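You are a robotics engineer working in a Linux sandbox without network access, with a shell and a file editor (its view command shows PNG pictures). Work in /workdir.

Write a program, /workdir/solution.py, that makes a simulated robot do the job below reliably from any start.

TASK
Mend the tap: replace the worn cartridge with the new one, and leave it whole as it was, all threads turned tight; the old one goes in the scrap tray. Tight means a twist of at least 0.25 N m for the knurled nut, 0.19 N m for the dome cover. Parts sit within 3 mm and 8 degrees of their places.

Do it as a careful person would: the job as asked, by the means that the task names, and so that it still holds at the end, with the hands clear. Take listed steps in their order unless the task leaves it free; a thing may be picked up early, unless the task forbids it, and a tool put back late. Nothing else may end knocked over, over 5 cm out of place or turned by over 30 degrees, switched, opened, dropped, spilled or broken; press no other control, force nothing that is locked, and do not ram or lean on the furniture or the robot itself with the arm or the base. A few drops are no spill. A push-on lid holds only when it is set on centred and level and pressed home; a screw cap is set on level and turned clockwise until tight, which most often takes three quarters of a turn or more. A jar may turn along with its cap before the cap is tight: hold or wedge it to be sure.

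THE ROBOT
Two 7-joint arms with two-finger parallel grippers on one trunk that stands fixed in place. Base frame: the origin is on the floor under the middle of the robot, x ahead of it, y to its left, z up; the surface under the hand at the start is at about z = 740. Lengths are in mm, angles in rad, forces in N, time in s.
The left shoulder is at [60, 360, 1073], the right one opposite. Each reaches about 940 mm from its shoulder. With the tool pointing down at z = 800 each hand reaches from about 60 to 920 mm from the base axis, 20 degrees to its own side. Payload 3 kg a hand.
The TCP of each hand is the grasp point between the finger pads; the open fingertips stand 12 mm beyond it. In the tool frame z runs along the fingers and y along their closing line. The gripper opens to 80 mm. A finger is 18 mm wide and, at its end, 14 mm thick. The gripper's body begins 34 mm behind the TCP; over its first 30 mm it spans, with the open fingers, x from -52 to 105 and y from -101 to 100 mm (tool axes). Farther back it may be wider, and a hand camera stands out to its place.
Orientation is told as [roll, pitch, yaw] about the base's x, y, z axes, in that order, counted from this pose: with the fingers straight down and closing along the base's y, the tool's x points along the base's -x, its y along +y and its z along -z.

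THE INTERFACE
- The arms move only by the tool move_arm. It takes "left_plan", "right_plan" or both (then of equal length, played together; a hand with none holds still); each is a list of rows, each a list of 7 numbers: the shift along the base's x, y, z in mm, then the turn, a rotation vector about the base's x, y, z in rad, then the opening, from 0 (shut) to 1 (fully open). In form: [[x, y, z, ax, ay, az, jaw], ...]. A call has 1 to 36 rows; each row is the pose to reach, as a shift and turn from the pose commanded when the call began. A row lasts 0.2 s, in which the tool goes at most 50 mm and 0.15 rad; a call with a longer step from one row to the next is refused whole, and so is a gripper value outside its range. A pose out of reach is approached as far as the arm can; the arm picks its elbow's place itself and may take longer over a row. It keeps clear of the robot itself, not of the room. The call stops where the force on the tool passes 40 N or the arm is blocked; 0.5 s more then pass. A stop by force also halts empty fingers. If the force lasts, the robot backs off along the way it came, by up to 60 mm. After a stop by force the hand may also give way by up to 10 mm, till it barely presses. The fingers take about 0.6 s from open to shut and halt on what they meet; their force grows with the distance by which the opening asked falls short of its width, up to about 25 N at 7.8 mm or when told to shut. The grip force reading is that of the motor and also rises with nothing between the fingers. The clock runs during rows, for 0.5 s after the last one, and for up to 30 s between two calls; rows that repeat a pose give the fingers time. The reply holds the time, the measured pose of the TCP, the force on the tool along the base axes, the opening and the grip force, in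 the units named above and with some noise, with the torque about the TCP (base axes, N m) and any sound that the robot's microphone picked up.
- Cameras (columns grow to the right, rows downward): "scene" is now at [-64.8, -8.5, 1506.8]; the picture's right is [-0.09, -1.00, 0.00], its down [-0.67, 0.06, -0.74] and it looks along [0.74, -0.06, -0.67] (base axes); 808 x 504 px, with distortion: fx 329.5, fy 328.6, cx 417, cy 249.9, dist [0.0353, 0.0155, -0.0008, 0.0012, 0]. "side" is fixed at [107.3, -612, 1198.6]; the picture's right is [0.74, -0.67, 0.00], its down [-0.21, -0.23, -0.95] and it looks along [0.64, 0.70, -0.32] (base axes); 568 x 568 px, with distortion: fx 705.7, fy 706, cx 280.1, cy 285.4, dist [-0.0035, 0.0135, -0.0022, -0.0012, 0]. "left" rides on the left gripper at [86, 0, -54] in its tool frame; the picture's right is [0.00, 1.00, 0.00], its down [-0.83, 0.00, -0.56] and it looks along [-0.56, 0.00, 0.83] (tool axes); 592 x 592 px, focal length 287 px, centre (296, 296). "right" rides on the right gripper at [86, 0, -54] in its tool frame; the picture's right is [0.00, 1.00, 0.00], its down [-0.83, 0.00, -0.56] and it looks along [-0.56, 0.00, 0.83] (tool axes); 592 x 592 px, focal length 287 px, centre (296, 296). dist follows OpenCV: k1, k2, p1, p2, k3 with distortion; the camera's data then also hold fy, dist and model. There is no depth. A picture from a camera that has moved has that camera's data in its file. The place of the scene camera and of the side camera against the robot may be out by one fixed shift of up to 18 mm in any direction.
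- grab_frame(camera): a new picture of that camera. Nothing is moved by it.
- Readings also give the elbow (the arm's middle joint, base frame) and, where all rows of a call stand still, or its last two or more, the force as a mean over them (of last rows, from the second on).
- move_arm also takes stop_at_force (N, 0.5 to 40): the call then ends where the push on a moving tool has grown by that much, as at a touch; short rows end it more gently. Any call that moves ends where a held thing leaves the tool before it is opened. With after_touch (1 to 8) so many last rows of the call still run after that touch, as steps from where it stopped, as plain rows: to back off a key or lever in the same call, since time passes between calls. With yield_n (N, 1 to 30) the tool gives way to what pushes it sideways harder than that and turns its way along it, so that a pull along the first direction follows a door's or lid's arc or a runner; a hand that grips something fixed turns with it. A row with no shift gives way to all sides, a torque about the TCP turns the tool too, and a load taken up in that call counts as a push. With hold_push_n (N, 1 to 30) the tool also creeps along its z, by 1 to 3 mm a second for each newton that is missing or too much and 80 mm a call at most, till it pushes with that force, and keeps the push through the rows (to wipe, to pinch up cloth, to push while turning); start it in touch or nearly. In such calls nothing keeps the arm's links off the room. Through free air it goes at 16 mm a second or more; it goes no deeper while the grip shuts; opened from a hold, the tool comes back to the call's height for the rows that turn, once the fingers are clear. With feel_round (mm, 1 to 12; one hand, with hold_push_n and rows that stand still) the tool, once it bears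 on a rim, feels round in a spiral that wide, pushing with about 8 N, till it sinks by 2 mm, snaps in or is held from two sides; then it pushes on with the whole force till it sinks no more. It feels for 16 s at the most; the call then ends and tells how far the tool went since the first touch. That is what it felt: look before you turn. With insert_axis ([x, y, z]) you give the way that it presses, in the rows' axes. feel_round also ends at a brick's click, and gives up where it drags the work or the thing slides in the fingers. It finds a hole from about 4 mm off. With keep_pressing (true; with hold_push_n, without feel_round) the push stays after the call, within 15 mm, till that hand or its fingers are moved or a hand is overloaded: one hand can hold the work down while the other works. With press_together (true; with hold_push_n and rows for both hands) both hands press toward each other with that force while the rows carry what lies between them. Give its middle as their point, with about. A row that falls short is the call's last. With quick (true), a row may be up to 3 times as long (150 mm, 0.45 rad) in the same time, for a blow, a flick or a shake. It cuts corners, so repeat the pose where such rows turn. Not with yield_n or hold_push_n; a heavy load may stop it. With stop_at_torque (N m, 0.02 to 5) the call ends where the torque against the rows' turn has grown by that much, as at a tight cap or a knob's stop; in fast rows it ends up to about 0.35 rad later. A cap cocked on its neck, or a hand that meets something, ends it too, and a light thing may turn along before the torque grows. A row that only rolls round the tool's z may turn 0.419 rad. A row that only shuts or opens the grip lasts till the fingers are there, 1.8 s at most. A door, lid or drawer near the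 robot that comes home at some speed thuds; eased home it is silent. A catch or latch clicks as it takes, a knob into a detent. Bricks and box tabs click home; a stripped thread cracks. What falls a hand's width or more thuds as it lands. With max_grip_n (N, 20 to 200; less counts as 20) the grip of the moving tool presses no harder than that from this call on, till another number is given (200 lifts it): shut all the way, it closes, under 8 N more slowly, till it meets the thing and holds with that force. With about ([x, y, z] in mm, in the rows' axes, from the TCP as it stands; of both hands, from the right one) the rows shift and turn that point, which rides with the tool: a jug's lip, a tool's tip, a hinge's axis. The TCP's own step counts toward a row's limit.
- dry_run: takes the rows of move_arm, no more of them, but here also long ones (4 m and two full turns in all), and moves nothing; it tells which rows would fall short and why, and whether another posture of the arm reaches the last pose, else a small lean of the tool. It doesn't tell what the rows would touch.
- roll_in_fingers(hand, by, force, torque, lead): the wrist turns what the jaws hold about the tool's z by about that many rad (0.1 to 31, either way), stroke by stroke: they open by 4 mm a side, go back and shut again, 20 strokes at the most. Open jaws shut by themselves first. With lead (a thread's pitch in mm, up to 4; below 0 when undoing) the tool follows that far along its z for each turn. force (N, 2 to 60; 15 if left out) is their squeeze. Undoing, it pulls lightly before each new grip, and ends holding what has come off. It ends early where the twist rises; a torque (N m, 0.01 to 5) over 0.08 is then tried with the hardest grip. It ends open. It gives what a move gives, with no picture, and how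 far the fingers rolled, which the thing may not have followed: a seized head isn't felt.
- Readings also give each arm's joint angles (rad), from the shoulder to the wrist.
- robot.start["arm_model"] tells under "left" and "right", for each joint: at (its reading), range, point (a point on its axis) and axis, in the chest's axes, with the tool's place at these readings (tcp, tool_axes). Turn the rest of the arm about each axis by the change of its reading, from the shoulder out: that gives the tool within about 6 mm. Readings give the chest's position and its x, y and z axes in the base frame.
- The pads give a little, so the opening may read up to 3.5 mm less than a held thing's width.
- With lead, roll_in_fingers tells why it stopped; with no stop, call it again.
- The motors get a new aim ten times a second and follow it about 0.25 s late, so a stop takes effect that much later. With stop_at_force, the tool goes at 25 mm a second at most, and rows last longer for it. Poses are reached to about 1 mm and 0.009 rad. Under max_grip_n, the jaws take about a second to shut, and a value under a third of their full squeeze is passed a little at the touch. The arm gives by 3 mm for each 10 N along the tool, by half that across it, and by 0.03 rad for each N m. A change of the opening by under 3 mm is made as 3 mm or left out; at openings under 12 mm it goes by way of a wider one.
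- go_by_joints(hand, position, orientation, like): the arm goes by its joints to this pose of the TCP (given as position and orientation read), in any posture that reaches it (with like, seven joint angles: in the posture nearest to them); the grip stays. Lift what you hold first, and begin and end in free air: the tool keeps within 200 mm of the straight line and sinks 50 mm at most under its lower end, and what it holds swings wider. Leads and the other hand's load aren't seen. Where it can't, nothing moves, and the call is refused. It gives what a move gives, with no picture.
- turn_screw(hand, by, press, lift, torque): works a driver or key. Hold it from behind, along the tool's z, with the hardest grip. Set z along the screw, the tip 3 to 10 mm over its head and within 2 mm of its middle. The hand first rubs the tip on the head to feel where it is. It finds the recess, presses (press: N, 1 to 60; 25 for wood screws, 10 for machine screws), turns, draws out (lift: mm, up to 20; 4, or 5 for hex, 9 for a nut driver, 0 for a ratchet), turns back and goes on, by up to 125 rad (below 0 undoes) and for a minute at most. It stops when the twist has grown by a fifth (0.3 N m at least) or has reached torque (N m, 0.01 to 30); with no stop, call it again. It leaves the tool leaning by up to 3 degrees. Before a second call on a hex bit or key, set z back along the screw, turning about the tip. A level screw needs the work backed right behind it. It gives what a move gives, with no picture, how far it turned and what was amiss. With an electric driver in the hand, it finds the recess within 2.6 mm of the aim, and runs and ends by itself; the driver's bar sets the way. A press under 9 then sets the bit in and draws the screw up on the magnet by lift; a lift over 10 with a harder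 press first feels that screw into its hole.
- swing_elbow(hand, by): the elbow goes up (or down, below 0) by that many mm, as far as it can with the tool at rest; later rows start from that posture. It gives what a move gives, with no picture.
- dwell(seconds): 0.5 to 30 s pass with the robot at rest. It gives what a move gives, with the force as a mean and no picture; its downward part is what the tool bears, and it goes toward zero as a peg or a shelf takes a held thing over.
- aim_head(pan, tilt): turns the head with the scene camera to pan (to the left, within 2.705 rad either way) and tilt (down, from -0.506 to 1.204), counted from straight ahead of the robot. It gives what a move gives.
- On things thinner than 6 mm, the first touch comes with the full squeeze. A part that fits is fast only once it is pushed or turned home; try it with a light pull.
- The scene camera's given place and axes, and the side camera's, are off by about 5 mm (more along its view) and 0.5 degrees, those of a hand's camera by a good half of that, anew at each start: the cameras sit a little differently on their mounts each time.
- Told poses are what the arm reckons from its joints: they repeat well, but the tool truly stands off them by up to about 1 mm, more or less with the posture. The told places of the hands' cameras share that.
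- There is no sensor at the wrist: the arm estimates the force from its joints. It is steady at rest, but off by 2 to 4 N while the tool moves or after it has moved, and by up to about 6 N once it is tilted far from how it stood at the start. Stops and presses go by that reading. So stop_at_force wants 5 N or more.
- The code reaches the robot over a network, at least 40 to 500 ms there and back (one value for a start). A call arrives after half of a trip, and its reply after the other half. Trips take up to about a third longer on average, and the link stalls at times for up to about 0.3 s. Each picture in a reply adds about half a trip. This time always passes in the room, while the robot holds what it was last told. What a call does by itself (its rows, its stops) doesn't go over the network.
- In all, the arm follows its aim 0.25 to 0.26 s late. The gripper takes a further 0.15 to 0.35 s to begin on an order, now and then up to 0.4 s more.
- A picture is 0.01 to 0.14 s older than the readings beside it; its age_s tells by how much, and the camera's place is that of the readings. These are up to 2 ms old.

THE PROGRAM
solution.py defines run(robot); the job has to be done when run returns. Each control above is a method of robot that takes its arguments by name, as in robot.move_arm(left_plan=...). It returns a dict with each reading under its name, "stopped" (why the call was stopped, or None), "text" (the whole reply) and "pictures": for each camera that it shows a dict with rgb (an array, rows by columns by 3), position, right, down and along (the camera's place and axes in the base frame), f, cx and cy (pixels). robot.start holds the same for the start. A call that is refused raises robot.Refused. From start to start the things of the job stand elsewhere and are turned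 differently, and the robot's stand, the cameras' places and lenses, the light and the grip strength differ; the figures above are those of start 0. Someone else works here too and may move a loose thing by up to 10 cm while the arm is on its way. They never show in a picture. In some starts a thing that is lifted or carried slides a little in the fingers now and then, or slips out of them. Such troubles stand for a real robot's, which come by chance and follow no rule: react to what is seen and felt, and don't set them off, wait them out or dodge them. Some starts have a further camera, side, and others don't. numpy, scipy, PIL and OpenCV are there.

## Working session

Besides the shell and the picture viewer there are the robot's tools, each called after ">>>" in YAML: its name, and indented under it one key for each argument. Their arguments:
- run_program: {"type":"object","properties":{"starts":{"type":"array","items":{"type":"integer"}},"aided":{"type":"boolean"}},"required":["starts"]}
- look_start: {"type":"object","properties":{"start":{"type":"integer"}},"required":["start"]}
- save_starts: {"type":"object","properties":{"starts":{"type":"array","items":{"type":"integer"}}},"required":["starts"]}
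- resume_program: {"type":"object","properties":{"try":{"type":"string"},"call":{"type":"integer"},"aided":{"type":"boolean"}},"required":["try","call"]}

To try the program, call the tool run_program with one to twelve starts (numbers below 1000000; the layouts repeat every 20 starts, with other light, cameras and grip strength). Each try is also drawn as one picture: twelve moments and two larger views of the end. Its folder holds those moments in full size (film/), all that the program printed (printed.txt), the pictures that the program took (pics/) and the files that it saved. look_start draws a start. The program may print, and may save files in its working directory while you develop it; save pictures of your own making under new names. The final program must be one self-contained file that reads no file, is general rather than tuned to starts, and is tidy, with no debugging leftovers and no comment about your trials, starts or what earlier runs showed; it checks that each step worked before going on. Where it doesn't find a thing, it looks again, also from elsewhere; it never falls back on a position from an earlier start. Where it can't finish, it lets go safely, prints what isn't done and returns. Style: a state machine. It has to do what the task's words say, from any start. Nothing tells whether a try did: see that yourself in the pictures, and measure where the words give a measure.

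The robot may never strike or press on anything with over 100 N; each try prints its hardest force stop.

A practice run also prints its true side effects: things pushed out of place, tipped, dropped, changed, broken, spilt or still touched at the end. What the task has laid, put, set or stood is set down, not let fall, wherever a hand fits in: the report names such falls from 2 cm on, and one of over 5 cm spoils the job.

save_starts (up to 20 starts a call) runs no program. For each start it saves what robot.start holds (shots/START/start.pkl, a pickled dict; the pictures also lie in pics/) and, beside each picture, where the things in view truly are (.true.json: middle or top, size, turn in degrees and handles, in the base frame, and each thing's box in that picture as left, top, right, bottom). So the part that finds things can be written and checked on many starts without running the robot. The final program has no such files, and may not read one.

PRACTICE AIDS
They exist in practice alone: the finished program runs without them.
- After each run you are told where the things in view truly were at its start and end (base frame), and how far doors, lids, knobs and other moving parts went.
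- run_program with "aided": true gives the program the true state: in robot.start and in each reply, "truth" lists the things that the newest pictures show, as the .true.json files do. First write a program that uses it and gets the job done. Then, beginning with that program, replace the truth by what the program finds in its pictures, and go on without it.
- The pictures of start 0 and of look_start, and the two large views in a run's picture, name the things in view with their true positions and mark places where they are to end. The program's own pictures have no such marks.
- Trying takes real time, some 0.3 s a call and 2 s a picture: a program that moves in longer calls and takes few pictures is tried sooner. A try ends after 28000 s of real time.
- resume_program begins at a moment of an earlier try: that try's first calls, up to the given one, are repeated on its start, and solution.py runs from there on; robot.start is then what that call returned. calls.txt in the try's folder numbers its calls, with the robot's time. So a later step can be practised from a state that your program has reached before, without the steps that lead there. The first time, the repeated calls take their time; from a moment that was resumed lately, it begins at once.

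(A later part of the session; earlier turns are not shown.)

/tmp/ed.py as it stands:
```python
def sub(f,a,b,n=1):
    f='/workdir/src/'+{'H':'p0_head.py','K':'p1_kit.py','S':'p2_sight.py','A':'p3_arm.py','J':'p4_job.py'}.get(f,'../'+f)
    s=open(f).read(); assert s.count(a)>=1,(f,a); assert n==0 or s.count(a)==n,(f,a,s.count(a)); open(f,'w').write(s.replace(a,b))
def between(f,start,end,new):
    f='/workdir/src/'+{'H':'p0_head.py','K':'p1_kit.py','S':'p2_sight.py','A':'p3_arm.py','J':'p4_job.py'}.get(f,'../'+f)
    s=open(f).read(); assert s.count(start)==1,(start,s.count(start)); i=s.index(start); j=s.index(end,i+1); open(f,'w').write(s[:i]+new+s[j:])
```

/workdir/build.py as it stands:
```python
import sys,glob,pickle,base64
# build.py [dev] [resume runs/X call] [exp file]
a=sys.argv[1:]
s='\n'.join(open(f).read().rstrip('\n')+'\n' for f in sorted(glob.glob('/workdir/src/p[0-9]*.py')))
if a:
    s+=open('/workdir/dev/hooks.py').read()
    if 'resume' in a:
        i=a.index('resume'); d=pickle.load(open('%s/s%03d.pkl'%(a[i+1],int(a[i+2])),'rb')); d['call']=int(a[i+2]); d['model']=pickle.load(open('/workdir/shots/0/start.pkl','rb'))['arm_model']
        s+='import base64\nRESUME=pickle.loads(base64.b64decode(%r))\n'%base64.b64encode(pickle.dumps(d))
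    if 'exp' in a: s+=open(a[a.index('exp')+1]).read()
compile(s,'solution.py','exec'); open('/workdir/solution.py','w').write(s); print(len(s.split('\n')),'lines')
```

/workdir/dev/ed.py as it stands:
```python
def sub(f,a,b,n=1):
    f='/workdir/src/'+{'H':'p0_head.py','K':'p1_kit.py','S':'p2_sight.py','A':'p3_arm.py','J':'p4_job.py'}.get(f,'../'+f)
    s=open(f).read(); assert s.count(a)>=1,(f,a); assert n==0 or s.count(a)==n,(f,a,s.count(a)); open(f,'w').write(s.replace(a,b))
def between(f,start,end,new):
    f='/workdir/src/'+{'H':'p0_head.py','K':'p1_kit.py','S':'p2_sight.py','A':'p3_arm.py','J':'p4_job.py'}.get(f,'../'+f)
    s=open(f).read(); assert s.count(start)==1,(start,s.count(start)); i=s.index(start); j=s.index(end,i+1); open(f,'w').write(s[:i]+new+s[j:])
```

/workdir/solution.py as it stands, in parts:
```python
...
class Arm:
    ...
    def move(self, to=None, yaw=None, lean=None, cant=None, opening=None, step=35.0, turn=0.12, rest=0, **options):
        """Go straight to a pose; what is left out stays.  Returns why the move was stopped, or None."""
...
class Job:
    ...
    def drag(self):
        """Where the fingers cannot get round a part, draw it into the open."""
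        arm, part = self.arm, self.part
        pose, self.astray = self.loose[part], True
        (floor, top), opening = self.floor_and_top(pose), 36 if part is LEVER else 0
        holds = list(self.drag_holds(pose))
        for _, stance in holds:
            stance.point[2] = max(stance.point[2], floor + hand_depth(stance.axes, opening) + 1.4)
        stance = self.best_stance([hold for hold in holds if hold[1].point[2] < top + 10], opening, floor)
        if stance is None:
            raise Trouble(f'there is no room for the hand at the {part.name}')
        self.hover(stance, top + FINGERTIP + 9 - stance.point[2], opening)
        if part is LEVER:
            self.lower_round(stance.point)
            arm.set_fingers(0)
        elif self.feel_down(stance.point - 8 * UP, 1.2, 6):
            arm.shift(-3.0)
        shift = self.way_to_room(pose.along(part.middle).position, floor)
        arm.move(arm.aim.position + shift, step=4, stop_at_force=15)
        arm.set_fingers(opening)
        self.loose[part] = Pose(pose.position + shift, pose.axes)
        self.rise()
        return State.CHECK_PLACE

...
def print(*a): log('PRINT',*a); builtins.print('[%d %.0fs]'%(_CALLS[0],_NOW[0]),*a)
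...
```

```bash
cd /workdir; cp -r src /tmp/src_034; python - <<'E'
exec(open('/tmp/ed.py').read())
sub('J','arm.move(arm.aim.position + shift, step=4, stop_at_force=15)','arm.move(arm.aim.position + shift, step=4, stop_at_force=22)')
E
python build.py; awk 'length>120' solution.py | wc -l; awk 'length>110' solution.py | wc -l
python - <<'E'
import ast,re
src=open('/workdir/solution.py').read()
t=ast.parse(src)
names=[]
for n in ast.walk(t):
    if isinstance(n,(ast.FunctionDef,ast.ClassDef)): names.append(n.name)
for n in t.body:
    if isinstance(n,ast.Assign):
        for x in n.targets:
            if isinstance(x,ast.Name): names.append(x.id)
    if isinstance(n,(ast.Import,ast.ImportFrom)):
        for a in n.names: names.append(a.asname or a.name)
for n in sorted(set(names)):
    c=len(re.findall(r'\b'+n+r'\b',src))
    if c<2: print('unused',n)
E
```

```text
2029 lines
0
17
unused __add__
unused check_place
unused choose
unused drag
unused fasten
unused find_kit
unused give_up
unused hand_over
unused pick_up
unused put_down
unused recover
unused take_off
unused withdraw
```

>>> run_program:
  starts: [40,41,42,43,44,45,46,47,48,49,50,51]

```text
start 40: the program ran to its end; ended at 773 s after 499 calls; force stops 0; side effects: none; picture: runs/034_start40/film.png
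truly, at the start (base frame, mm): new cartridge middle [652.0, -59.0, 788.0], turned 171.0 degrees; dome cover middle [690.0, 95.0, 869.0], turned -90.0 degrees; mixer lever middle [651.0, 95.0, 902.0], turned -90.0 degrees; worn cartridge middle [689.0, 95.0, 866.0], turned -90.0 degrees; scrap top [670.0, -235.0, 756.0], turned -90.0 degrees; old mixer tap middle [626.0, 95.0, 810.0], turned -90.0 degrees; tap kit board middle [620.0, 95.0, 746.0], turned -90.0 degrees; scrap tray middle [670.0, -235.0, 766.0], turned -90.0 degrees
truly, at the end (base frame, mm): new cartridge middle [689.0, 97.0, 866.0], turned -90.0 degrees; dome cover middle [691.0, 97.0, 869.0], turned 91.0 degrees; mixer lever middle [651.0, 96.0, 902.0], turned -89.0 degrees; worn cartridge middle [666.0, -235.0, 792.0], turned -125.0 degrees; scrap top [670.0, -235.0, 756.0], turned -90.0 degrees; folded work shorts middle [652.0, -536.0, 764.0], turned -89.0 degrees; folded work shorts middle [634.0, -551.0, 748.0], turned -91.0 degrees
TAKE_OFF: a part has slipped out of the left hand
The knurled nut is tight at 0.57 N m.
The dome cover is tight at 0.28 N m.
The tap is mended.

start 41: the program ran to its end; ended at 878 s after 499 calls; force stops 0; side effects: none; picture: runs/034_start41/film.png
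truly, at the start (base frame, mm): new cartridge middle [721.0, -97.0, 788.0], turned -50.0 degrees; dome cover middle [690.0, 45.0, 869.0], turned -90.0 degrees; mixer lever middle [651.0, 45.0, 902.0], turned -90.0 degrees; worn cartridge middle [689.0, 45.0, 866.0], turned -90.0 degrees; scrap top [670.0, -285.0, 756.0], turned -90.0 degrees; scrap tray middle [670.0, -285.0, 766.0], turned -90.0 degrees; old mixer tap middle [626.0, 45.0, 810.0], turned -90.0 degrees; tap kit board middle [620.0, 45.0, 746.0], turned -90.0 degrees
truly, at the end (base frame, mm): new cartridge middle [688.0, 48.0, 866.0], turned -89.0 degrees; dome cover middle [689.0, 48.0, 869.0], turned 17.0 degrees; mixer lever middle [650.0, 47.0, 902.0], turned -89.0 degrees; worn cartridge middle [669.0, -286.0, 792.0], turned -100.0 degrees; scrap top [670.0, -285.0, 756.0], turned -90.0 degrees; folded work shorts middle [652.0, -586.0, 764.0], turned -89.0 degrees; folded work shorts middle [634.0, -601.0, 748.0], turned -91.0 degrees
The knurled nut is tight at 0.36 N m.
SEAT: a part has slipped out of the left hand
The dome cover is tight at 0.33 N m.
The tap is mended.

start 42: the program ran to its end; ended at 662 s after 456 calls; force stops 0; side effects: none; picture: runs/034_start42/film.png
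truly, at the start (base frame, mm): new cartridge middle [510.0, -59.0, 788.0], turned 30.0 degrees; dome cover middle [640.0, 145.0, 869.0], turned -90.0 degrees; mixer lever middle [601.0, 145.0, 902.0], turned -90.0 degrees; scrap top [620.0, -185.0, 756.0], turned -90.0 degrees; old mixer tap middle [576.0, 145.0, 810.0], turned -90.0 degrees; tap leaflet middle [863.0, 231.0, 873.0], turned -89.0 degrees; tap kit board middle [570.0, 145.0, 746.0], turned -90.0 degrees; scrap tray middle [620.0, -185.0, 766.0], turned -90.0 degrees
truly, at the end (base frame, mm): new cartridge middle [640.0, 145.0, 866.0], turned -91.0 degrees; dome cover middle [641.0, 144.0, 869.0], turned 22.0 degrees; mixer lever middle [602.0, 144.0, 902.0], turned -90.0 degrees; worn cartridge middle [605.0, -175.0, 792.0], turned -46.0 degrees; scrap top [620.0, -185.0, 756.0], turned -90.0 degrees; folded work shorts middle [602.0, -486.0, 764.0], turned -89.0 degrees; folded work shorts middle [584.0, -501.0, 748.0], turned -91.0 degrees
The knurled nut is tight at 0.62 N m.
The dome cover is tight at 0.34 N m.
The tap is mended.

start 43: the program ran to its end; ended at 698 s after 460 calls; force stops 0; side effects: none; picture: runs/034_start43/film.png
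truly, at the start (base frame, mm): new cartridge middle [652.0, -70.0, 788.0], turned 70.0 degrees; dome cover middle [640.0, 95.0, 869.0], turned -90.0 degrees; mixer lever middle [601.0, 95.0, 902.0], turned -90.0 degrees; scrap top [523.0, -198.0, 756.0], turned 173.0 degrees; scrap tray middle [523.0, -198.0, 766.0], turned 173.0 degrees; old mixer tap middle [576.0, 95.0, 810.0], turned -90.0 degrees; folded work shorts middle [602.0, -536.0, 764.0], turned -89.0 degrees; tap kit board middle [570.0, 95.0, 746.0], turned -90.0 degrees
truly, at the end (base frame, mm): new cartridge middle [640.0, 97.0, 866.0], turned -90.0 degrees; dome cover middle [640.0, 97.0, 869.0], turned 26.0 degrees; mixer lever middle [601.0, 97.0, 902.0], turned -90.0 degrees; worn cartridge middle [520.0, -196.0, 792.0], turned -110.0 degrees; scrap top [523.0, -198.0, 756.0], turned 173.0 degrees; folded work shorts middle [602.0, -536.0, 764.0], turned -89.0 degrees; folded work shorts middle [584.0, -551.0, 748.0], turned -91.0 degrees
The knurled nut is tight at 0.43 N m.
The dome cover is tight at 0.61 N m.
The tap is mended.

start 44: the program ran to its end; ended at 844 s after 483 calls; force stops 0; side effects: none; picture: runs/034_start44/film.png
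truly, at the start (base frame, mm): new cartridge middle [604.0, -46.0, 788.0], turned 177.0 degrees; dome cover middle [590.0, 95.0, 869.0], turned -90.0 degrees; mixer lever middle [551.0, 95.0, 902.0], turned -90.0 degrees; worn cartridge middle [589.0, 95.0, 866.0], turned -90.0 degrees; scrap top [570.0, -235.0, 756.0], turned -90.0 degrees; tap leaflet middle [800.0, 214.0, 873.0], turned -90.0 degrees; scrap tray middle [570.0, -235.0, 766.0], turned -90.0 degrees; old mixer tap middle [526.0, 95.0, 810.0], turned -90.0 degrees; tap kit board middle [520.0, 95.0, 746.0], turned -90.0 degrees; grey work shorts middle [799.0, -179.0, 773.0], its own corners (two of the hem, then the upper outer ends) [[753.0, -169.0, 741.0], [762.0, -298.0, 741.0], [866.0, -298.0, 746.0], [892.0, -149.0, 742.0]], the middle of its top edge [819.0, -255.0, 741.0], 18% lying open
truly, at the end (base frame, mm): new cartridge middle [590.0, 98.0, 866.0], turned -89.0 degrees; dome cover middle [591.0, 98.0, 869.0], turned 16.0 degrees; mixer lever middle [552.0, 98.0, 902.0], turned -90.0 degrees; worn cartridge middle [567.0, -234.0, 792.0], turned -130.0 degrees; scrap top [570.0, -235.0, 756.0], turned -90.0 degrees; folded work shorts middle [552.0, -536.0, 764.0], turned -89.0 degrees; folded work shorts middle [534.0, -551.0, 748.0], turned -91.0 degrees
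The knurled nut is tight at 0.61 N m.
The dome cover is tight at 0.94 N m.
The tap is mended.

start 45: the program ran to its end; ended at 787 s after 489 calls; force stops 0; side effects: none; picture: runs/034_start45/film.png
truly, at the start (base frame, mm): new cartridge middle [565.0, -155.0, 788.0], turned 151.0 degrees; dome cover middle [690.0, 95.0, 869.0], turned -90.0 degrees; mixer lever middle [651.0, 95.0, 902.0], turned -90.0 degrees; scrap top [670.0, -235.0, 756.0], turned -90.0 degrees; scrap tray middle [670.0, -235.0, 766.0], turned -90.0 degrees; old mixer tap middle [626.0, 95.0, 810.0], turned -90.0 degrees
truly, at the end (base frame, mm): new cartridge middle [691.0, 95.0, 866.0], turned -90.0 degrees; dome cover middle [691.0, 95.0, 869.0], turned -45.0 degrees; mixer lever middle [652.0, 96.0, 902.0], turned -91.0 degrees; worn cartridge middle [670.0, -232.0, 792.0], turned -125.0 degrees; scrap top [670.0, -235.0, 756.0], turned -90.0 degrees; folded work shorts middle [652.0, -536.0, 764.0], turned -89.0 degrees; folded work shorts middle [634.0, -551.0, 748.0], turned -91.0 degrees
The knurled nut is tight at 0.41 N m.
The dome cover is tight at 0.32 N m.
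The tap is mended.

start 46: the program ran to its end; ended at 644 s after 458 calls; force stops 0; side effects: none; picture: runs/034_start46/film.png
truly, at the start (base frame, mm): new cartridge middle [434.0, 36.0, 788.0], turned -102.0 degrees; dome cover middle [590.0, 245.0, 869.0], turned -90.0 degrees; mixer lever middle [551.0, 245.0, 902.0], turned -90.0 degrees; scrap top [570.0, 43.0, 756.0], turned -46.0 degrees; scrap tray middle [570.0, 43.0, 766.0], turned -46.0 degrees; old mixer tap middle [526.0, 245.0, 810.0], turned -90.0 degrees; grey work shorts middle [799.0, -29.0, 773.0], its own corners (two of the hem, then the upper outer ends) [[753.0, -19.0, 741.0], [762.0, -148.0, 741.0], [866.0, -147.0, 746.0], [892.0, 1.0, 742.0]], the middle of its top edge [819.0, -105.0, 741.0], 18% lying open; tap kit board middle [520.0, 245.0, 746.0], turned -90.0 degrees; tap leaflet middle [818.0, 376.0, 873.0], turned -92.0 degrees
truly, at the end (base frame, mm): new cartridge middle [589.0, 245.0, 866.0], turned -90.0 degrees; dome cover middle [591.0, 244.0, 869.0], turned 111.0 degrees; mixer lever middle [551.0, 244.0, 902.0], turned -90.0 degrees; worn cartridge middle [568.0, 45.0, 792.0], turned -122.0 degrees; scrap top [570.0, 42.0, 756.0], turned -46.0 degrees; folded work shorts middle [552.0, -386.0, 764.0], turned -89.0 degrees; folded work shorts middle [534.0, -400.0, 748.0], turned -91.0 degrees; old mixer tap middle [526.0, 244.0, 810.0], turned -90.0 degrees; tap kit board middle [520.0, 245.0, 746.0], turned -90.0 degrees
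The knurled nut is tight at 0.47 N m.
The dome cover is tight at 0.33 N m.
The tap is mended.

start 47: the program ran to its end; ended at 742 s after 493 calls; force stops 0; side effects: none; picture: runs/034_start47/film.png
truly, at the start (base frame, mm): new cartridge middle [504.0, 5.0, 788.0], turned 45.0 degrees; dome cover middle [640.0, 195.0, 869.0], turned -90.0 degrees; mixer lever middle [601.0, 195.0, 902.0], turned -90.0 degrees; scrap top [620.0, -135.0, 756.0], turned -90.0 degrees; scrap tray middle [620.0, -135.0, 766.0], turned -90.0 degrees; old mixer tap middle [576.0, 195.0, 810.0], turned -90.0 degrees; grey work shorts middle [849.0, -79.0, 773.0], its own corners (two of the hem, then the upper outer ends) [[803.0, -69.0, 741.0], [812.0, -198.0, 741.0], [916.0, -198.0, 746.0], [942.0, -49.0, 742.0]], the middle of its top edge [869.0, -155.0, 741.0], 18% lying open; tap kit board middle [570.0, 195.0, 746.0], turned -90.0 degrees
truly, at the end (base frame, mm): new cartridge middle [640.0, 194.0, 866.0], turned -90.0 degrees; dome cover middle [641.0, 194.0, 869.0], turned 18.0 degrees; mixer lever middle [602.0, 194.0, 902.0], turned -90.0 degrees; worn cartridge middle [621.0, -134.0, 792.0], turned -135.0 degrees; scrap top [620.0, -135.0, 756.0], turned -90.0 degrees; folded work shorts middle [602.0, -436.0, 764.0], turned -89.0 degrees; folded work shorts middle [584.0, -451.0, 748.0], turned -91.0 degrees
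SEAT: a part has slipped out of the left hand
The knurled nut is tight at 0.58 N m.
The dome cover is tight at 0.36 N m.
PICK_UP: the lever is no longer where it was
The tap is mended.

start 48: the program ran to its end; ended at 673 s after 451 calls; force stops 0; side effects: none; picture: runs/034_start48/film.png
truly, at the start (base frame, mm): new cartridge middle [572.0, -47.0, 788.0], turned 48.0 degrees; dome cover middle [590.0, 145.0, 869.0], turned -90.0 degrees; mixer lever middle [551.0, 145.0, 902.0], turned -90.0 degrees; scrap top [570.0, -185.0, 756.0], turned -90.0 degrees; old mixer tap middle [526.0, 145.0, 810.0], turned -90.0 degrees; tap kit board middle [520.0, 145.0, 746.0], turned -90.0 degrees; scrap tray middle [570.0, -185.0, 766.0], turned -90.0 degrees; grey work shorts middle [799.0, -129.0, 773.0], its own corners (two of the hem, then the upper outer ends) [[753.0, -119.0, 741.0], [762.0, -248.0, 741.0], [866.0, -248.0, 746.0], [892.0, -99.0, 742.0]], the middle of its top edge [819.0, -205.0, 741.0], 18% lying open
truly, at the end (base frame, mm): new cartridge middle [589.0, 146.0, 866.0], turned -90.0 degrees; dome cover middle [590.0, 147.0, 869.0], turned 20.0 degrees; mixer lever middle [551.0, 146.0, 902.0], turned -88.0 degrees; worn cartridge middle [566.0, -181.0, 792.0], turned -136.0 degrees; scrap top [570.0, -185.0, 756.0], turned -90.0 degrees; folded work shorts middle [552.0, -486.0, 764.0], turned -89.0 degrees; folded work shorts middle [534.0, -501.0, 748.0], turned -91.0 degrees
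The knurled nut is tight at 0.54 N m.
The dome cover is tight at 0.34 N m.
The tap is mended.

start 49: the program ran to its end; ended at 911 s after 520 calls; force stops 0; side effects: none; picture: runs/034_start49/film.png
truly, at the start (base frame, mm): new cartridge middle [688.0, -99.0, 788.0], turned -125.0 degrees; dome cover middle [690.0, 95.0, 869.0], turned -90.0 degrees; mixer lever middle [651.0, 95.0, 902.0], turned -90.0 degrees; scrap top [670.0, -235.0, 756.0], turned -90.0 degrees; old mixer tap middle [626.0, 95.0, 810.0], turned -90.0 degrees; tap kit board middle [620.0, 95.0, 746.0], turned -90.0 degrees; scrap tray middle [670.0, -235.0, 766.0], turned -90.0 degrees
truly, at the end (base frame, mm): new cartridge middle [690.0, 94.0, 866.0], turned -91.0 degrees; dome cover middle [690.0, 94.0, 869.0], turned -48.0 degrees; mixer lever middle [651.0, 94.0, 902.0], turned -91.0 degrees; worn cartridge middle [670.0, -236.0, 792.0], turned -124.0 degrees; scrap top [670.0, -235.0, 756.0], turned -90.0 degrees; folded work shorts middle [652.0, -536.0, 764.0], turned -89.0 degrees; folded work shorts middle [634.0, -551.0, 748.0], turned -91.0 degrees
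SEAT: a part has slipped out of the right hand
The knurled nut is tight at 0.46 N m.
The dome cover is tight at 0.35 N m.
The tap is mended.

start 50: the program ran to its end; ended at 807 s after 472 calls; force stops 0; side effects: none; picture: runs/034_start50/film.png
truly, at the start (base frame, mm): new cartridge middle [528.0, 85.0, 788.0], turned -132.0 degrees; dome cover middle [640.0, 245.0, 869.0], turned -90.0 degrees; mixer lever middle [601.0, 245.0, 902.0], turned -90.0 degrees; scrap top [620.0, -85.0, 756.0], turned -90.0 degrees; scrap tray middle [620.0, -85.0, 766.0], turned -90.0 degrees; old mixer tap middle [576.0, 245.0, 810.0], turned -90.0 degrees; tap kit board middle [570.0, 245.0, 746.0], turned -90.0 degrees
truly, at the end (base frame, mm): new cartridge middle [640.0, 244.0, 866.0], turned -90.0 degrees; dome cover middle [641.0, 245.0, 869.0], turned 22.0 degrees; mixer lever middle [602.0, 245.0, 902.0], turned -91.0 degrees; worn cartridge middle [621.0, -82.0, 792.0], turned -125.0 degrees; scrap top [620.0, -85.0, 756.0], turned -90.0 degrees; folded work shorts middle [602.0, -386.0, 764.0], turned -89.0 degrees; folded work shorts middle [584.0, -401.0, 748.0], turned -91.0 degrees
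PICK_UP: the knurled nut is no longer where it was
The knurled nut is tight at 0.54 N m.
The dome cover is tight at 0.28 N m.
The tap is mended.

start 51: the program ran to its end; ended at 679 s after 477 calls; force stops 0; side effects: none; picture: runs/034_start51/film.png
truly, at the start (base frame, mm): new cartridge middle [610.0, 30.0, 788.0], turned -74.0 degrees; dome cover middle [590.0, 195.0, 869.0], turned -90.0 degrees; mixer lever middle [551.0, 195.0, 902.0], turned -90.0 degrees; scrap top [495.0, -70.0, 756.0], turned 76.0 degrees; scrap tray middle [495.0, -70.0, 766.0], turned 76.0 degrees; grey work shorts middle [799.0, -79.0, 773.0], its own corners (two of the hem, then the upper outer ends) [[753.0, -69.0, 741.0], [762.0, -198.0, 741.0], [866.0, -197.0, 746.0], [892.0, -49.0, 742.0]], the middle of its top edge [819.0, -155.0, 741.0], 18% lying open; old mixer tap middle [526.0, 195.0, 810.0], turned -90.0 degrees; folded work shorts middle [552.0, -436.0, 764.0], turned -89.0 degrees; tap kit board middle [520.0, 195.0, 746.0], turned -90.0 degrees; folded work shorts middle [534.0, -450.0, 748.0], turned -91.0 degrees
truly, at the end (base frame, mm): new cartridge middle [590.0, 198.0, 866.0], turned -89.0 degrees; dome cover middle [591.0, 198.0, 869.0], turned 38.0 degrees; mixer lever middle [552.0, 198.0, 902.0], turned -89.0 degrees; worn cartridge middle [494.0, -67.0, 792.0], turned -141.0 degrees; scrap top [495.0, -70.0, 756.0], turned 76.0 degrees; folded work shorts middle [552.0, -436.0, 764.0], turned -89.0 degrees; folded work shorts middle [534.0, -450.0, 748.0], turned -91.0 degrees
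The knurled nut is tight at 0.57 N m.
SEAT: the dome cover has slid in the fingers
The dome cover is tight at 0.27 N m.
The tap is mended.
```

View /workdir/runs/034_start40/film.png

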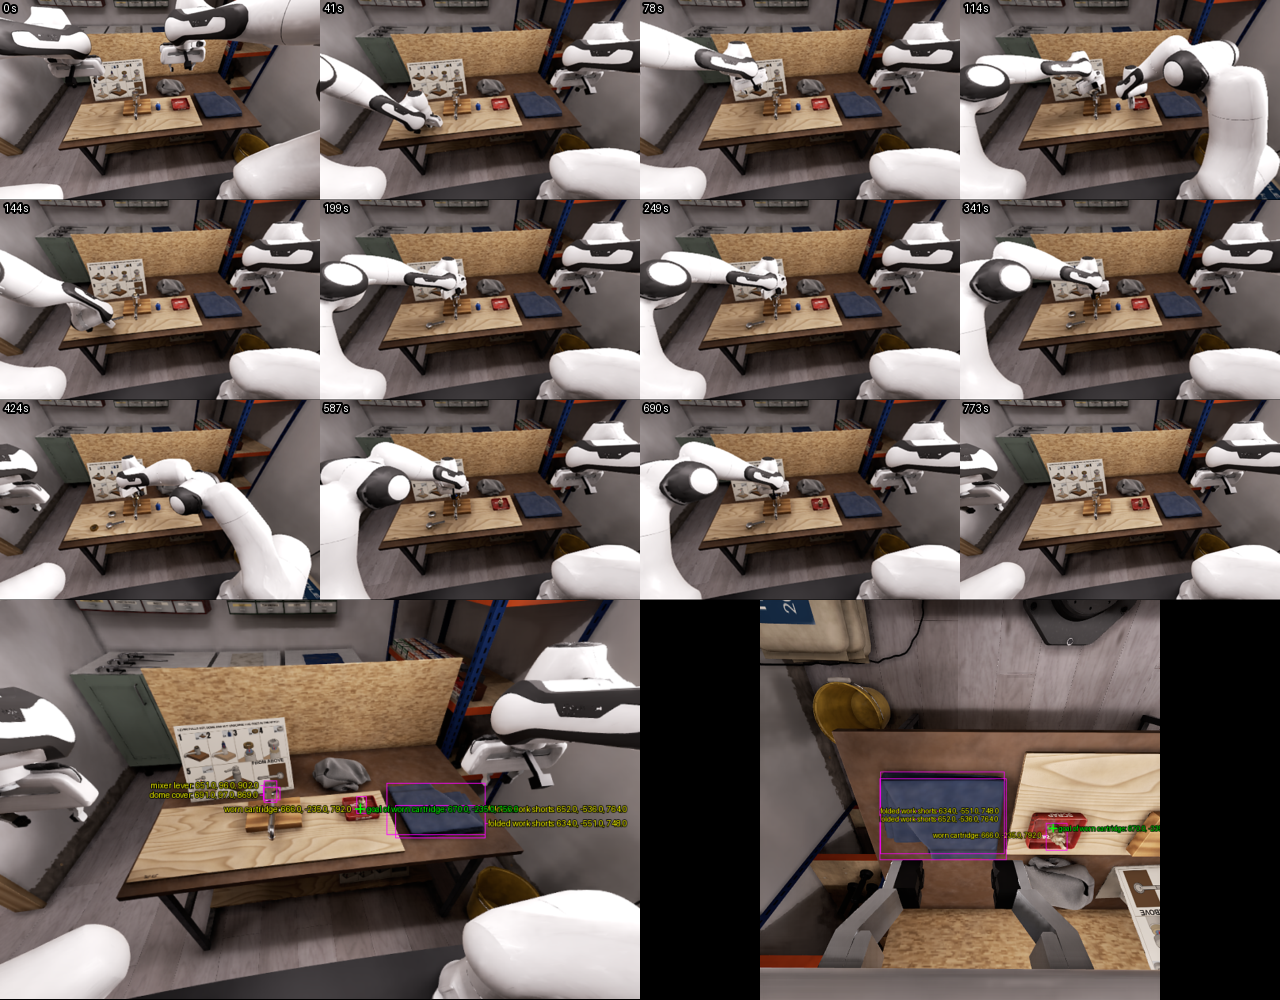

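```bash
cd /workdir; cp -r src /tmp/src_034run; cp solution.py /workdir/dev/solution_034.py
ls runs/034_start40 runs/034_start40/film; ls runs/034_start40/pics | wc -l; head -5 runs/034_start40/calls.txt; cat dev/hooks.py
```

```text
runs/034_start40:
calls.txt
film
film.png
pics
printed.txt
solution.py

runs/034_start40/film:
00_0s.png
01_41s.png
02_78s.png
03_114s.png
04_144s.png
05_199s.png
06_249s.png
07_341s.png
08_424s.png
09_587s.png
10_690s.png
11_773s.png
152
1 0.2 s grab_frame
2 4.8 s move_arm
3 7.2 s move_arm
4 7.3 s grab_frame
5 8.8 s dry_run


# ===================== dev hooks (not part of the final program) =====================
import pickle, time, traceback, builtins
_LOG=open('log.txt','w'); _J=[None]; _CALLS=[0]; _T={}; _NOW=[0]; _NP=[0]
def log(*a): builtins.print('%4d %6.1f'%(_CALLS[0],_NOW[0]),*a,file=_LOG,flush=True)
def print(*a): log('PRINT',*a); builtins.print('[%d %.0fs]'%(_CALLS[0],_NOW[0]),*a)
np.set_printoptions(precision=1,suppress=True,linewidth=200)
_TN={'lever':'mixer lever','tap':'old mixer tap','tray':'scrap tray'}
def _tp(name):
    t=_T.get(_TN.get(name,name))
    if not t: return None
    c=np.array(t['centre'],float); a=np.radians(t['yaw']-90)
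    c=c-heading(a)*{'lever':39.3,'new cartridge':1.5,'worn cartridge':1.5,'tap':64}.get(name,0); c[2]=t['foot_top_z'][0]; return c,a,t['tilt'],t['_t']
def _err(name,p):
    t=_tp(name)
    if p is None: return 'None (truth %s)'%(t and (t[0],t[2]),)
    s='%s yaw %.1f tilt %.1f'%(p.position,np.degrees(p.yaw),np.degrees(p.tilt))
    return s if t is None else s+' ERR %s %.1f truetilt %s%s'%(p.position-t[0],np.degrees(wrapped(p.yaw-t[1])),t[2],' stale' if t[3]<_NOW[0]-.01 else '')
class _Spy:
    def __init__(s,r): s.r=r; s.start=r.start; s.Refused=r.Refused
    def __getattr__(s,n):
        f=getattr(s.r,n)
        def g(**k):
            _CALLS[0]+=1; r=f(**k); _NOW[0]=r.get('time_s',_NOW[0])
            if n=='grab_frame':
                for t in r.get('truth') or []:
                    o=_T.get(t['name']); j=_J[0]
                    if o and 'centre' in t and np.linalg.norm(np.subtract(o['centre'],t['centre']))>6 and not (j.part and t['name'].endswith(j.part.name)) and 'shorts' not in t['name']: log('TRUTH MOVED',t['name'],o['centre'],o.get('yaw'),'->',t['centre'],t.get('yaw'),t.get('tilt'))
                    _T[t['name']]=dict(t,_t=_NOW[0])
                j=_J[0]; cam=k['camera']; a=[a for a in j.arms if a.side==cam]
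                pickle.dump({'truth':r.get('truth'),'cam':cam,'mount':a[0].mount if a else None,'tint':a[0].board_tint if a else None,'hand':(a[0].pose.position,a[0].pose.axes) if a else None,'part':j.part and j.part.name,'stack':[p.name for p in j.stack],'held':j.held and (j.held.position,j.held.axes),'tap':j.tap and (j.tap.position,j.tap.axes)},open('m%03d.pkl'%_CALLS[0],'wb'))
                log('   picture',cam)
            elif n=='dry_run':
                if 'every row is in reach' not in r['text']: log('   dry',r['text'][:230].replace('\n',' '))
            else:
                h=k.get('hand') or ('left' if 'left_plan' in k else 'right'); rows=k.get(h+'_plan')
                extra=[l[:110] for l in r['text'].split('\n') if not l.startswith(('left_','right_','time_s','chest','head pan','stops so','left joints','right joints'))]
                log('  ',n[:4],h[0],len(rows or []),np.array(rows[-1][:3]) if rows else '','%.2f'%rows[-1][5] if rows else '',{a:b for a,b in k.items() if 'plan' not in a} or '','->',r[h+'_position'],r[h+'_orientation'],'F',r[h+'_force'],'Mz',r[h+'_moment'][2],'op',r[h+'_opening'],r[h+'_grasp_force'],extra or '',*(['J',np.array(r[h+'_joint angles'])] if JOINTS else []))
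            return r
        return g
def _wrap(cls,name,after=None,before=None):
    f=getattr(cls,name)
    def g(s,*a,**k):
        if before: before(s,*a)
        r=f(s,*a,**k)
        if after: after(s,r,*a)
        return r
    setattr(cls,name,g)
def _snap(s,n):
    log('STATE',n,s.part and s.part.name,s.arm.side)
    d={k:v for k,v in vars(s).items() if k not in('robot','arms','arm','bad_stances')}
    def enc(v):
        if isinstance(v,Part): return ('P',v.name)
        if isinstance(v,Stance): return ('V',None)
        if isinstance(v,Pose): return ('O',v.position,v.axes)
        if isinstance(v,(list,set)): return ('L' if isinstance(v,list) else 'S',[enc(x) for x in v])
        if isinstance(v,dict): return ('D',[(enc(a),enc(b)) for a,b in v.items()])
        return ('V',v)
    pickle.dump({'state':n,'job':enc(d),'arm':s.arms.index(s.arm),'arms':[enc({k:v for k,v in vars(a).items() if k not in('robot','reply')}) for a in s.arms],'replies':[{k:v for k,v in a.reply.items() if k!='pictures'} for a in s.arms]},open('s%03d.pkl'%_CALLS[0],'wb'))
for _s in State:
    if _s is not State.END: _wrap(Job,_s.name.lower(),before=lambda s,n=_s.name:_snap(s,n))
_wrap(Job,'look_at_tap',lambda s,r,*a:log('TAP',_err('tap',s.tap),np.round(match(r,tap_shape(s.stack),s.tap),2).tolist()))
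_wrap(Job,'fit_camera',lambda s,r,*a:log('CAL',s.arm.side,s.arm.mount[:3],s.arm.mount[3:]*1000,'board %.1f'%s.board,_err('tap',s.tap),[round(match(v,tap_shape(s.stack),s.tap)[0],2) for v in a[0]]))
_wrap(Job,'locate',lambda s,r,p:log('LOCATE',p.name,_err(p.name,r)))
_wrap(Job,'locate_tray',lambda s,r:log('TRAY',_err('tray',s.tray)))
_wrap(Job,'free_spot',lambda s,r,*a:log('SPOT',r))
_wrap(Job,'look_at_held',lambda s,r:log('HELD',s.part.name,r,s.held.outward(s.part.grip*UP),'tilt %.1f'%np.degrees(s.held.tilt),'|',_err(s.part.name,s.arm.pose.times(s.held))))
_wrap(Job,'best_stance',lambda s,r,*a:log('STANCE',r and (r.point,round(r.yaw,2),round(r.lean,2),round(r.cant,2))))
_fa=find_askew
def find_askew(views,part,*a):
    p=_fa(views,replace(part,likeness=-9),*a)
    if p is None: log('ASKEW colour',part.name); return None
    q,c=np.mean([match(v,part.all_round+part.key if part.key else part.all_round,p) for v in views],axis=0)
    log('ASKEW %.2f %.2f'%(q,c),part.name,'tilt %.0f'%np.degrees(p.tilt),'mid',p.along(part.height/2).position,'| truth',*[v for k,v in _T.get(_TN.get(part.name,part.name),{}).items() if k in('centre','tilt')]); return p if q+.4*c>part.likeness else None
_fr=find_resting; _fs=find_seated
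def find_resting(view,part,*a):
    r=_fr(view,part,*a); log('LEADS',[(round(w),*m[:2].round().astype(int).tolist()) for w,m in r[:4]],'| truth',_T.get(_TN.get(part.name,part.name),{}).get('centre')); return r
def find_seated(views,part,*a):
    r=_fs(views,part,*a); log('SEATED',part.name,_err(part.name,r)); return r
_wrap(Arm,'untwist',lambda s,r:log('UNTWIST',s.side,s.reading('joint angles')),lambda s:log('TWISTED',s.side,s.reading('joint angles')))
_wrap(Job,'released_twist',lambda s,r:log('TWIST %.2f'%r))
_wrap(Job,'sink',lambda s,r,h:log('SINK',r,'foot',s.foot-at_height(s.tap.position,h)))
def run(robot):
    t0=time.process_time(); spy=_Spy(robot); first=State.FIND_TAP
    if RESUME:
        spy.start=dict(robot.start,**{k:v for k,v in RESUME['replies'][RESUME['arm']].items() if k not in robot.start}); spy.start.setdefault('arm_model',RESUME['model'])
    job=_J[0]=Job(spy)
    if RESUME:
        def dec(v):
            t=v[0]
            if t=='P': return {p.name:p for p in (LEVER,DOME,NUT,WORN,NEW)}[v[1]]
            if t=='O': return Pose(v[1],v[2])
            if t in 'LS': return (list if t=='L' else set)(dec(x) for x in v[1])
            if t=='D': return {dec(a):dec(b) for a,b in v[1]}
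            return v[1]
        job.measured=True; vars(job).update(dec(RESUME['job'])); job.arm=job.arms[RESUME['arm']]; first=State[RESUME['state']]; _CALLS[0]=RESUME['call']
        for a,d,r in zip(job.arms,RESUME['arms'],RESUME['replies']): vars(a).update(dec(d)); a.reply=r; vars(a).pop('spin',0)
    try:
        if EXPERIMENT: first=EXPERIMENT(job,first)
        if first: job.run(first)
    except Exception: print(traceback.format_exc()[-900:])
    log('END cpu %.0f'%(time.process_time()-t0))
RESUME=None; EXPERIMENT=None; JOINTS=False
```

```bash
cd /workdir; python - <<'E'
for s in (40,41,50,51):
    L=[l.split() for l in open(f'runs/034_start{s}/calls.txt')]
    runs=[];st=None
    for i,l in enumerate(L):
        if l[-1]=='move_arm':
            if st is None: st=i
        else:
            if st is not None and i-st>14: runs.append((L[st][0],L[i-1][0],L[i-1][1]))
            st=None
    print(s,runs)
E
sed -n 425,475p runs/034_start51/calls.txt | tr '\n' ';'; grep -h -B12 -A1 "TWIST 0.[23]" runs/028_start0/log.txt | cut -c1-210 | tail -32
```

```text
40 [('98', '136', '225.4'), ('180', '228', '364.2'), ('347', '395', '627.7'), ('418', '456', '720.1'), ('479', '495', '766.5')]
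41 [('74', '90', '187.7'), ('114', '150', '288.3'), ('173', '221', '404.1'), ('322', '370', '663.4'), ('417', '455', '812.1'), ('478', '495', '870.4')]
50 [('57', '72', '144.1'), ('96', '132', '247.6'), ('155', '203', '366.9'), ('310', '356', '616.7'), ('379', '427', '739.6'), ('450', '468', '798.7')]
51 [('85', '121', '187.2'), ('144', '192', '289.6'), ('285', '334', '488.9'), ('394', '434', '625.6'), ('457', '472', '670.4')]
425 615.1 s move_arm;426 616.6 s move_arm;427 617.4 s move_arm;428 619.3 s move_arm;429 620.1 s move_arm;430 620.9 s move_arm;431 621.7 s move_arm;432 622.5 s move_arm;433 624.3 s move_arm;434 625.6 s move_arm;435 625.8 s dry_run;436 626.8 s move_arm;437 626.8 s grab_frame;438 627.2 s dry_run;439 629.1 s move_arm;440 629.2 s grab_frame;441 629.6 s dry_run;442 631.0 s move_arm;443 632.8 s move_arm;444 632.9 s grab_frame;445 633.8 s move_arm;446 636.6 s move_arm;447 638.5 s move_arm;448 639.6 s move_arm;449 639.7 s grab_frame;450 640.0 s dry_run;451 642.0 s move_arm;452 646.8 s move_arm;453 646.8 s grab_frame;454 648.0 s move_arm;455 649.0 s move_arm;456 649.0 s grab_frame;457 650.1 s move_arm;458 653.8 s move_arm;459 655.0 s move_arm;460 656.0 s move_arm;461 657.4 s move_arm;462 658.5 s move_arm;463 659.7 s move_arm;464 660.9 s move_arm;465 662.1 s move_arm;466 663.3 s move_arm;467 664.5 s move_arm;468 665.7 s move_arm;469 666.8 s move_arm;470 668.0 s move_arm;471 669.6 s move_arm;472 670.4 s move_arm;473 670.5 s dry_run;474 671.7 s move_arm;475 671.8 s grab_frame; 544 1078.4    move l 1 [ 0.   0.  -1.5] 0.00 {'max_grip_n': 20} -> [691.8, 94.5, 871.7] [0.003, 0.002, 0.019] F [-1.9, 3.5, 1.4] Mz 0.02 op 54.4 19.8 
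 545 1079.9    move l 8 [ 0.   0.  -0.6] -2.40 {'stop_at_torque': 0.35} -> [692.4, 93.9, 871.1] [0.0, 0.0, -0.536] F [1.3, 0.7, 0.4] Mz 0.15 op 53.6 17.6 ['stopped in row 4 (left hand): the torque grew by the a
 546 1081.5    move l 2 [0. 0. 0.] -0.00  -> [691.9, 94.1, 871.5] [0.0, 0.0, -0.532] F [-0.4, -0.3, 0.5] Mz 0.12 op 66.6 0.1 
 546 1081.5 TWIST 0.03
 547 1082.7    move l 1 [-1.7 -0.1  0.6] 0.00  -> [690.1, 94.3, 872.4] [0.0, 0.0, -0.532] F [0.1, -0.6, 0.7] Mz 0.17 op 66.6 0.1 
 548 1085.0    move l 2 [0. 0. 0.] 0.00 {'max_grip_n': 200} -> [690.6, 95.0, 872.2] [0.002, 0.002, -0.53] F [-0.5, 2.5, 0.8] Mz 0.16 op 53.6 24.8 
 549 1086.1    move l 1 [ 0.  0. -2.] 0.00  -> [690.6, 95.0, 872.2] [0.002, 0.002, -0.53] F [-2.1, 3.3, 4.5] Mz 0.16 op 53.6 24.8 
 550 1087.3    move l 1 [0. 0. 0.] -0.02  -> [690.6, 95.0, 872.2] [0.002, 0.002, -0.539] F [-2.0, 2.8, 4.5] Mz 0.43 op 53.6 25.1 
 551 1088.5    move l 1 [0. 0. 0.] -0.02  -> [690.6, 95.0, 872.2] [0.001, 0.002, -0.56] F [-2.3, 2.6, 5.3] Mz 0.46 op 53.6 24.7 
 552 1089.7    move l 1 [0. 0. 0.] -0.02  -> [690.6, 95.1, 872.2] [0.002, 0.0, -0.581] F [-2.4, 2.2, 4.6] Mz 0.47 op 53.6 25.2 
 553 1090.8    move l 1 [0. 0. 0.] -0.02  -> [690.7, 95.1, 872.2] [0.002, 0.0, -0.597] F [-3.3, 2.5, 4.9] Mz 0.43 op 53.6 24.9 
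 554 1092.8    move l 2 [0. 0. 0.] 0.00  -> [690.6, 95.1, 872.1] [0.002, 0.002, -0.597] F [-1.2, -0.3, 0.6] Mz 0.16 op 66.6 0.0 
 554 1092.8 TWIST 0.27
 554 1092.8 PRINT The dome cover is tight at 0.27 N m.
```

```bash
cd /workdir; cat > dev/x8.py <<'E'

def run(robot):
    # breakaway test: fingers stand open round a threaded part
    s=robot.start
    side=min(('left','right'),key=lambda h:s[h+'_position'][2])
    def mv(dz=0,az=0,jaw=0,n=1,**k):
        return robot.move_arm(**{side+'_plan':[[0,0,dz,0,0,az,jaw]]*n},**k)
    def tr():
        r=robot.grab_frame(camera=side)
        return [(t['name'][:9],t['centre'],t.get('yaw')) for t in r.get('truth') or [] if t['name'] in('dome cover','knurled nut','old mixer tap')]
    op=s[side+'_opening']/80
    r=mv(jaw=op,n=3); m0=r[side+'_moment'][2]
    print('open',r[side+'_position'],r[side+'_opening'],m0,tr())
    r=mv(n=3,max_grip_n=200); print('grip',r[side+'_opening'],r[side+'_moment'][2]-m0)
    out=[]
    for i in range(22):
        r=mv(az=0.01,n=2); out.append((round(r[side+'_orientation'][2],3),round(r[side+'_moment'][2]-m0,2)))
    print(out)
    r=mv(jaw=op,n=3); print('open',round(r[side+'_moment'][2]-m0,2),tr())
E
cp dev/x8.py solution.py; sed -n 83,92p runs/034_start51/calls.txt; sed -n 142,150p runs/034_start51/calls.txt
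```

```text
83 128.6 s move_arm
84 128.6 s grab_frame
85 130.0 s move_arm
86 131.0 s move_arm
87 134.2 s move_arm
88 136.1 s move_arm
89 139.1 s move_arm
90 139.8 s move_arm
91 141.7 s move_arm
92 143.4 s move_arm
142 211.8 s move_arm
143 211.9 s grab_frame
144 213.3 s move_arm
145 214.3 s move_arm
146 217.5 s move_arm
147 219.3 s move_arm
148 222.3 s move_arm
149 223.1 s move_arm
150 224.9 s move_arm
```

>>> resume_program:
  try: "034_start51"
  call: 433
  aided: true

```text
start 51: the program ran to its end; ended at 651 s after 27 calls; force stops 0; side effects: none; picture: runs/035_start51/film.png
truly, at the start (base frame, mm): new cartridge middle [610.0, 30.0, 788.0], turned -74.0 degrees; dome cover middle [590.0, 195.0, 869.0], turned -90.0 degrees; mixer lever middle [551.0, 195.0, 902.0], turned -90.0 degrees; scrap top [495.0, -70.0, 756.0], turned 76.0 degrees; scrap tray middle [495.0, -70.0, 766.0], turned 76.0 degrees; grey work shorts middle [799.0, -79.0, 773.0], its own corners (two of the hem, then the upper outer ends) [[753.0, -69.0, 741.0], [762.0, -198.0, 741.0], [866.0, -197.0, 746.0], [892.0, -49.0, 742.0]], the middle of its top edge [819.0, -155.0, 741.0], 18% lying open; old mixer tap middle [526.0, 195.0, 810.0], turned -90.0 degrees; folded work shorts middle [552.0, -436.0, 764.0], turned -89.0 degrees; tap kit board middle [520.0, 195.0, 746.0], turned -90.0 degrees; folded work shorts middle [534.0, -450.0, 748.0], turned -91.0 degrees
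truly, at the end (base frame, mm): new cartridge middle [590.0, 198.0, 866.0], turned -89.0 degrees; knurled nut middle [591.0, 198.0, 865.0], turned -73.0 degrees; dome cover middle [591.0, 198.0, 869.0], turned 50.0 degrees; mixer lever middle [560.0, 390.0, 769.0], turned 50.0 degrees; worn cartridge middle [494.0, -67.0, 792.0], turned -141.0 degrees; scrap top [495.0, -70.0, 756.0], turned 76.0 degrees; old mixer tap middle [527.0, 197.0, 810.0], turned -89.0 degrees; tap kit board middle [520.0, 195.0, 746.0], turned -90.0 degrees; tap leaflet middle [852.0, 273.0, 873.0], turned -88.0 degrees; scrap tray middle [495.0, -70.0, 766.0], turned 76.0 degrees; grey work shorts middle [799.0, -79.0, 773.0], its own corners (two of the hem, then the upper outer ends) [[753.0, -69.0, 741.0], [762.0, -198.0, 741.0], [866.0, -197.0, 746.0], [892.0, -49.0, 742.0]], the middle of its top edge [819.0, -155.0, 741.0], 18% lying open; folded work shorts middle [552.0, -436.0, 764.0], turned -89.0 degrees; folded work shorts middle [534.0, -450.0, 748.0], turned -91.0 degrees
open [590.2, 199.6, 872.3] 67.2 0.19 [('knurled n', [591.0, 198.0, 865.0], -73.0), ('dome cove', [591.0, 198.0, 869.0], 38.0), ('old mixer', [527.0, 197.0, 810.0], -89.0)]
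grip 54.2 0.0
[(-0.592, -0.01), (-0.59, -0.23), (-0.581, -0.26), (-0.574, -0.22), (-0.566, -0.14), (-0.557, -0.1), (-0.548, -0.08), (-0.539, -0.19), (-0.522, -0.21), (-0.511, -0.17), (-0.499, -0.16), (-0.497, -0.18), (-0.483, -0.2), (-0.471, -0.28), (-0.459, -0.29), (-0.452, -0.28), (-0.44, -0.18), (-0.438, -0.21), (-0.424, -0.13), (-0.41, -0.13), (-0.403, -0.15), (-0.389, -0.19)]
open -0.06 [('knurled n', [591.0, 198.0, 865.0], -73.0), ('dome cove', [591.0, 198.0, 869.0], 50.0), ('old mixer', [527.0, 197.0, 810.0], -89.0)]
```

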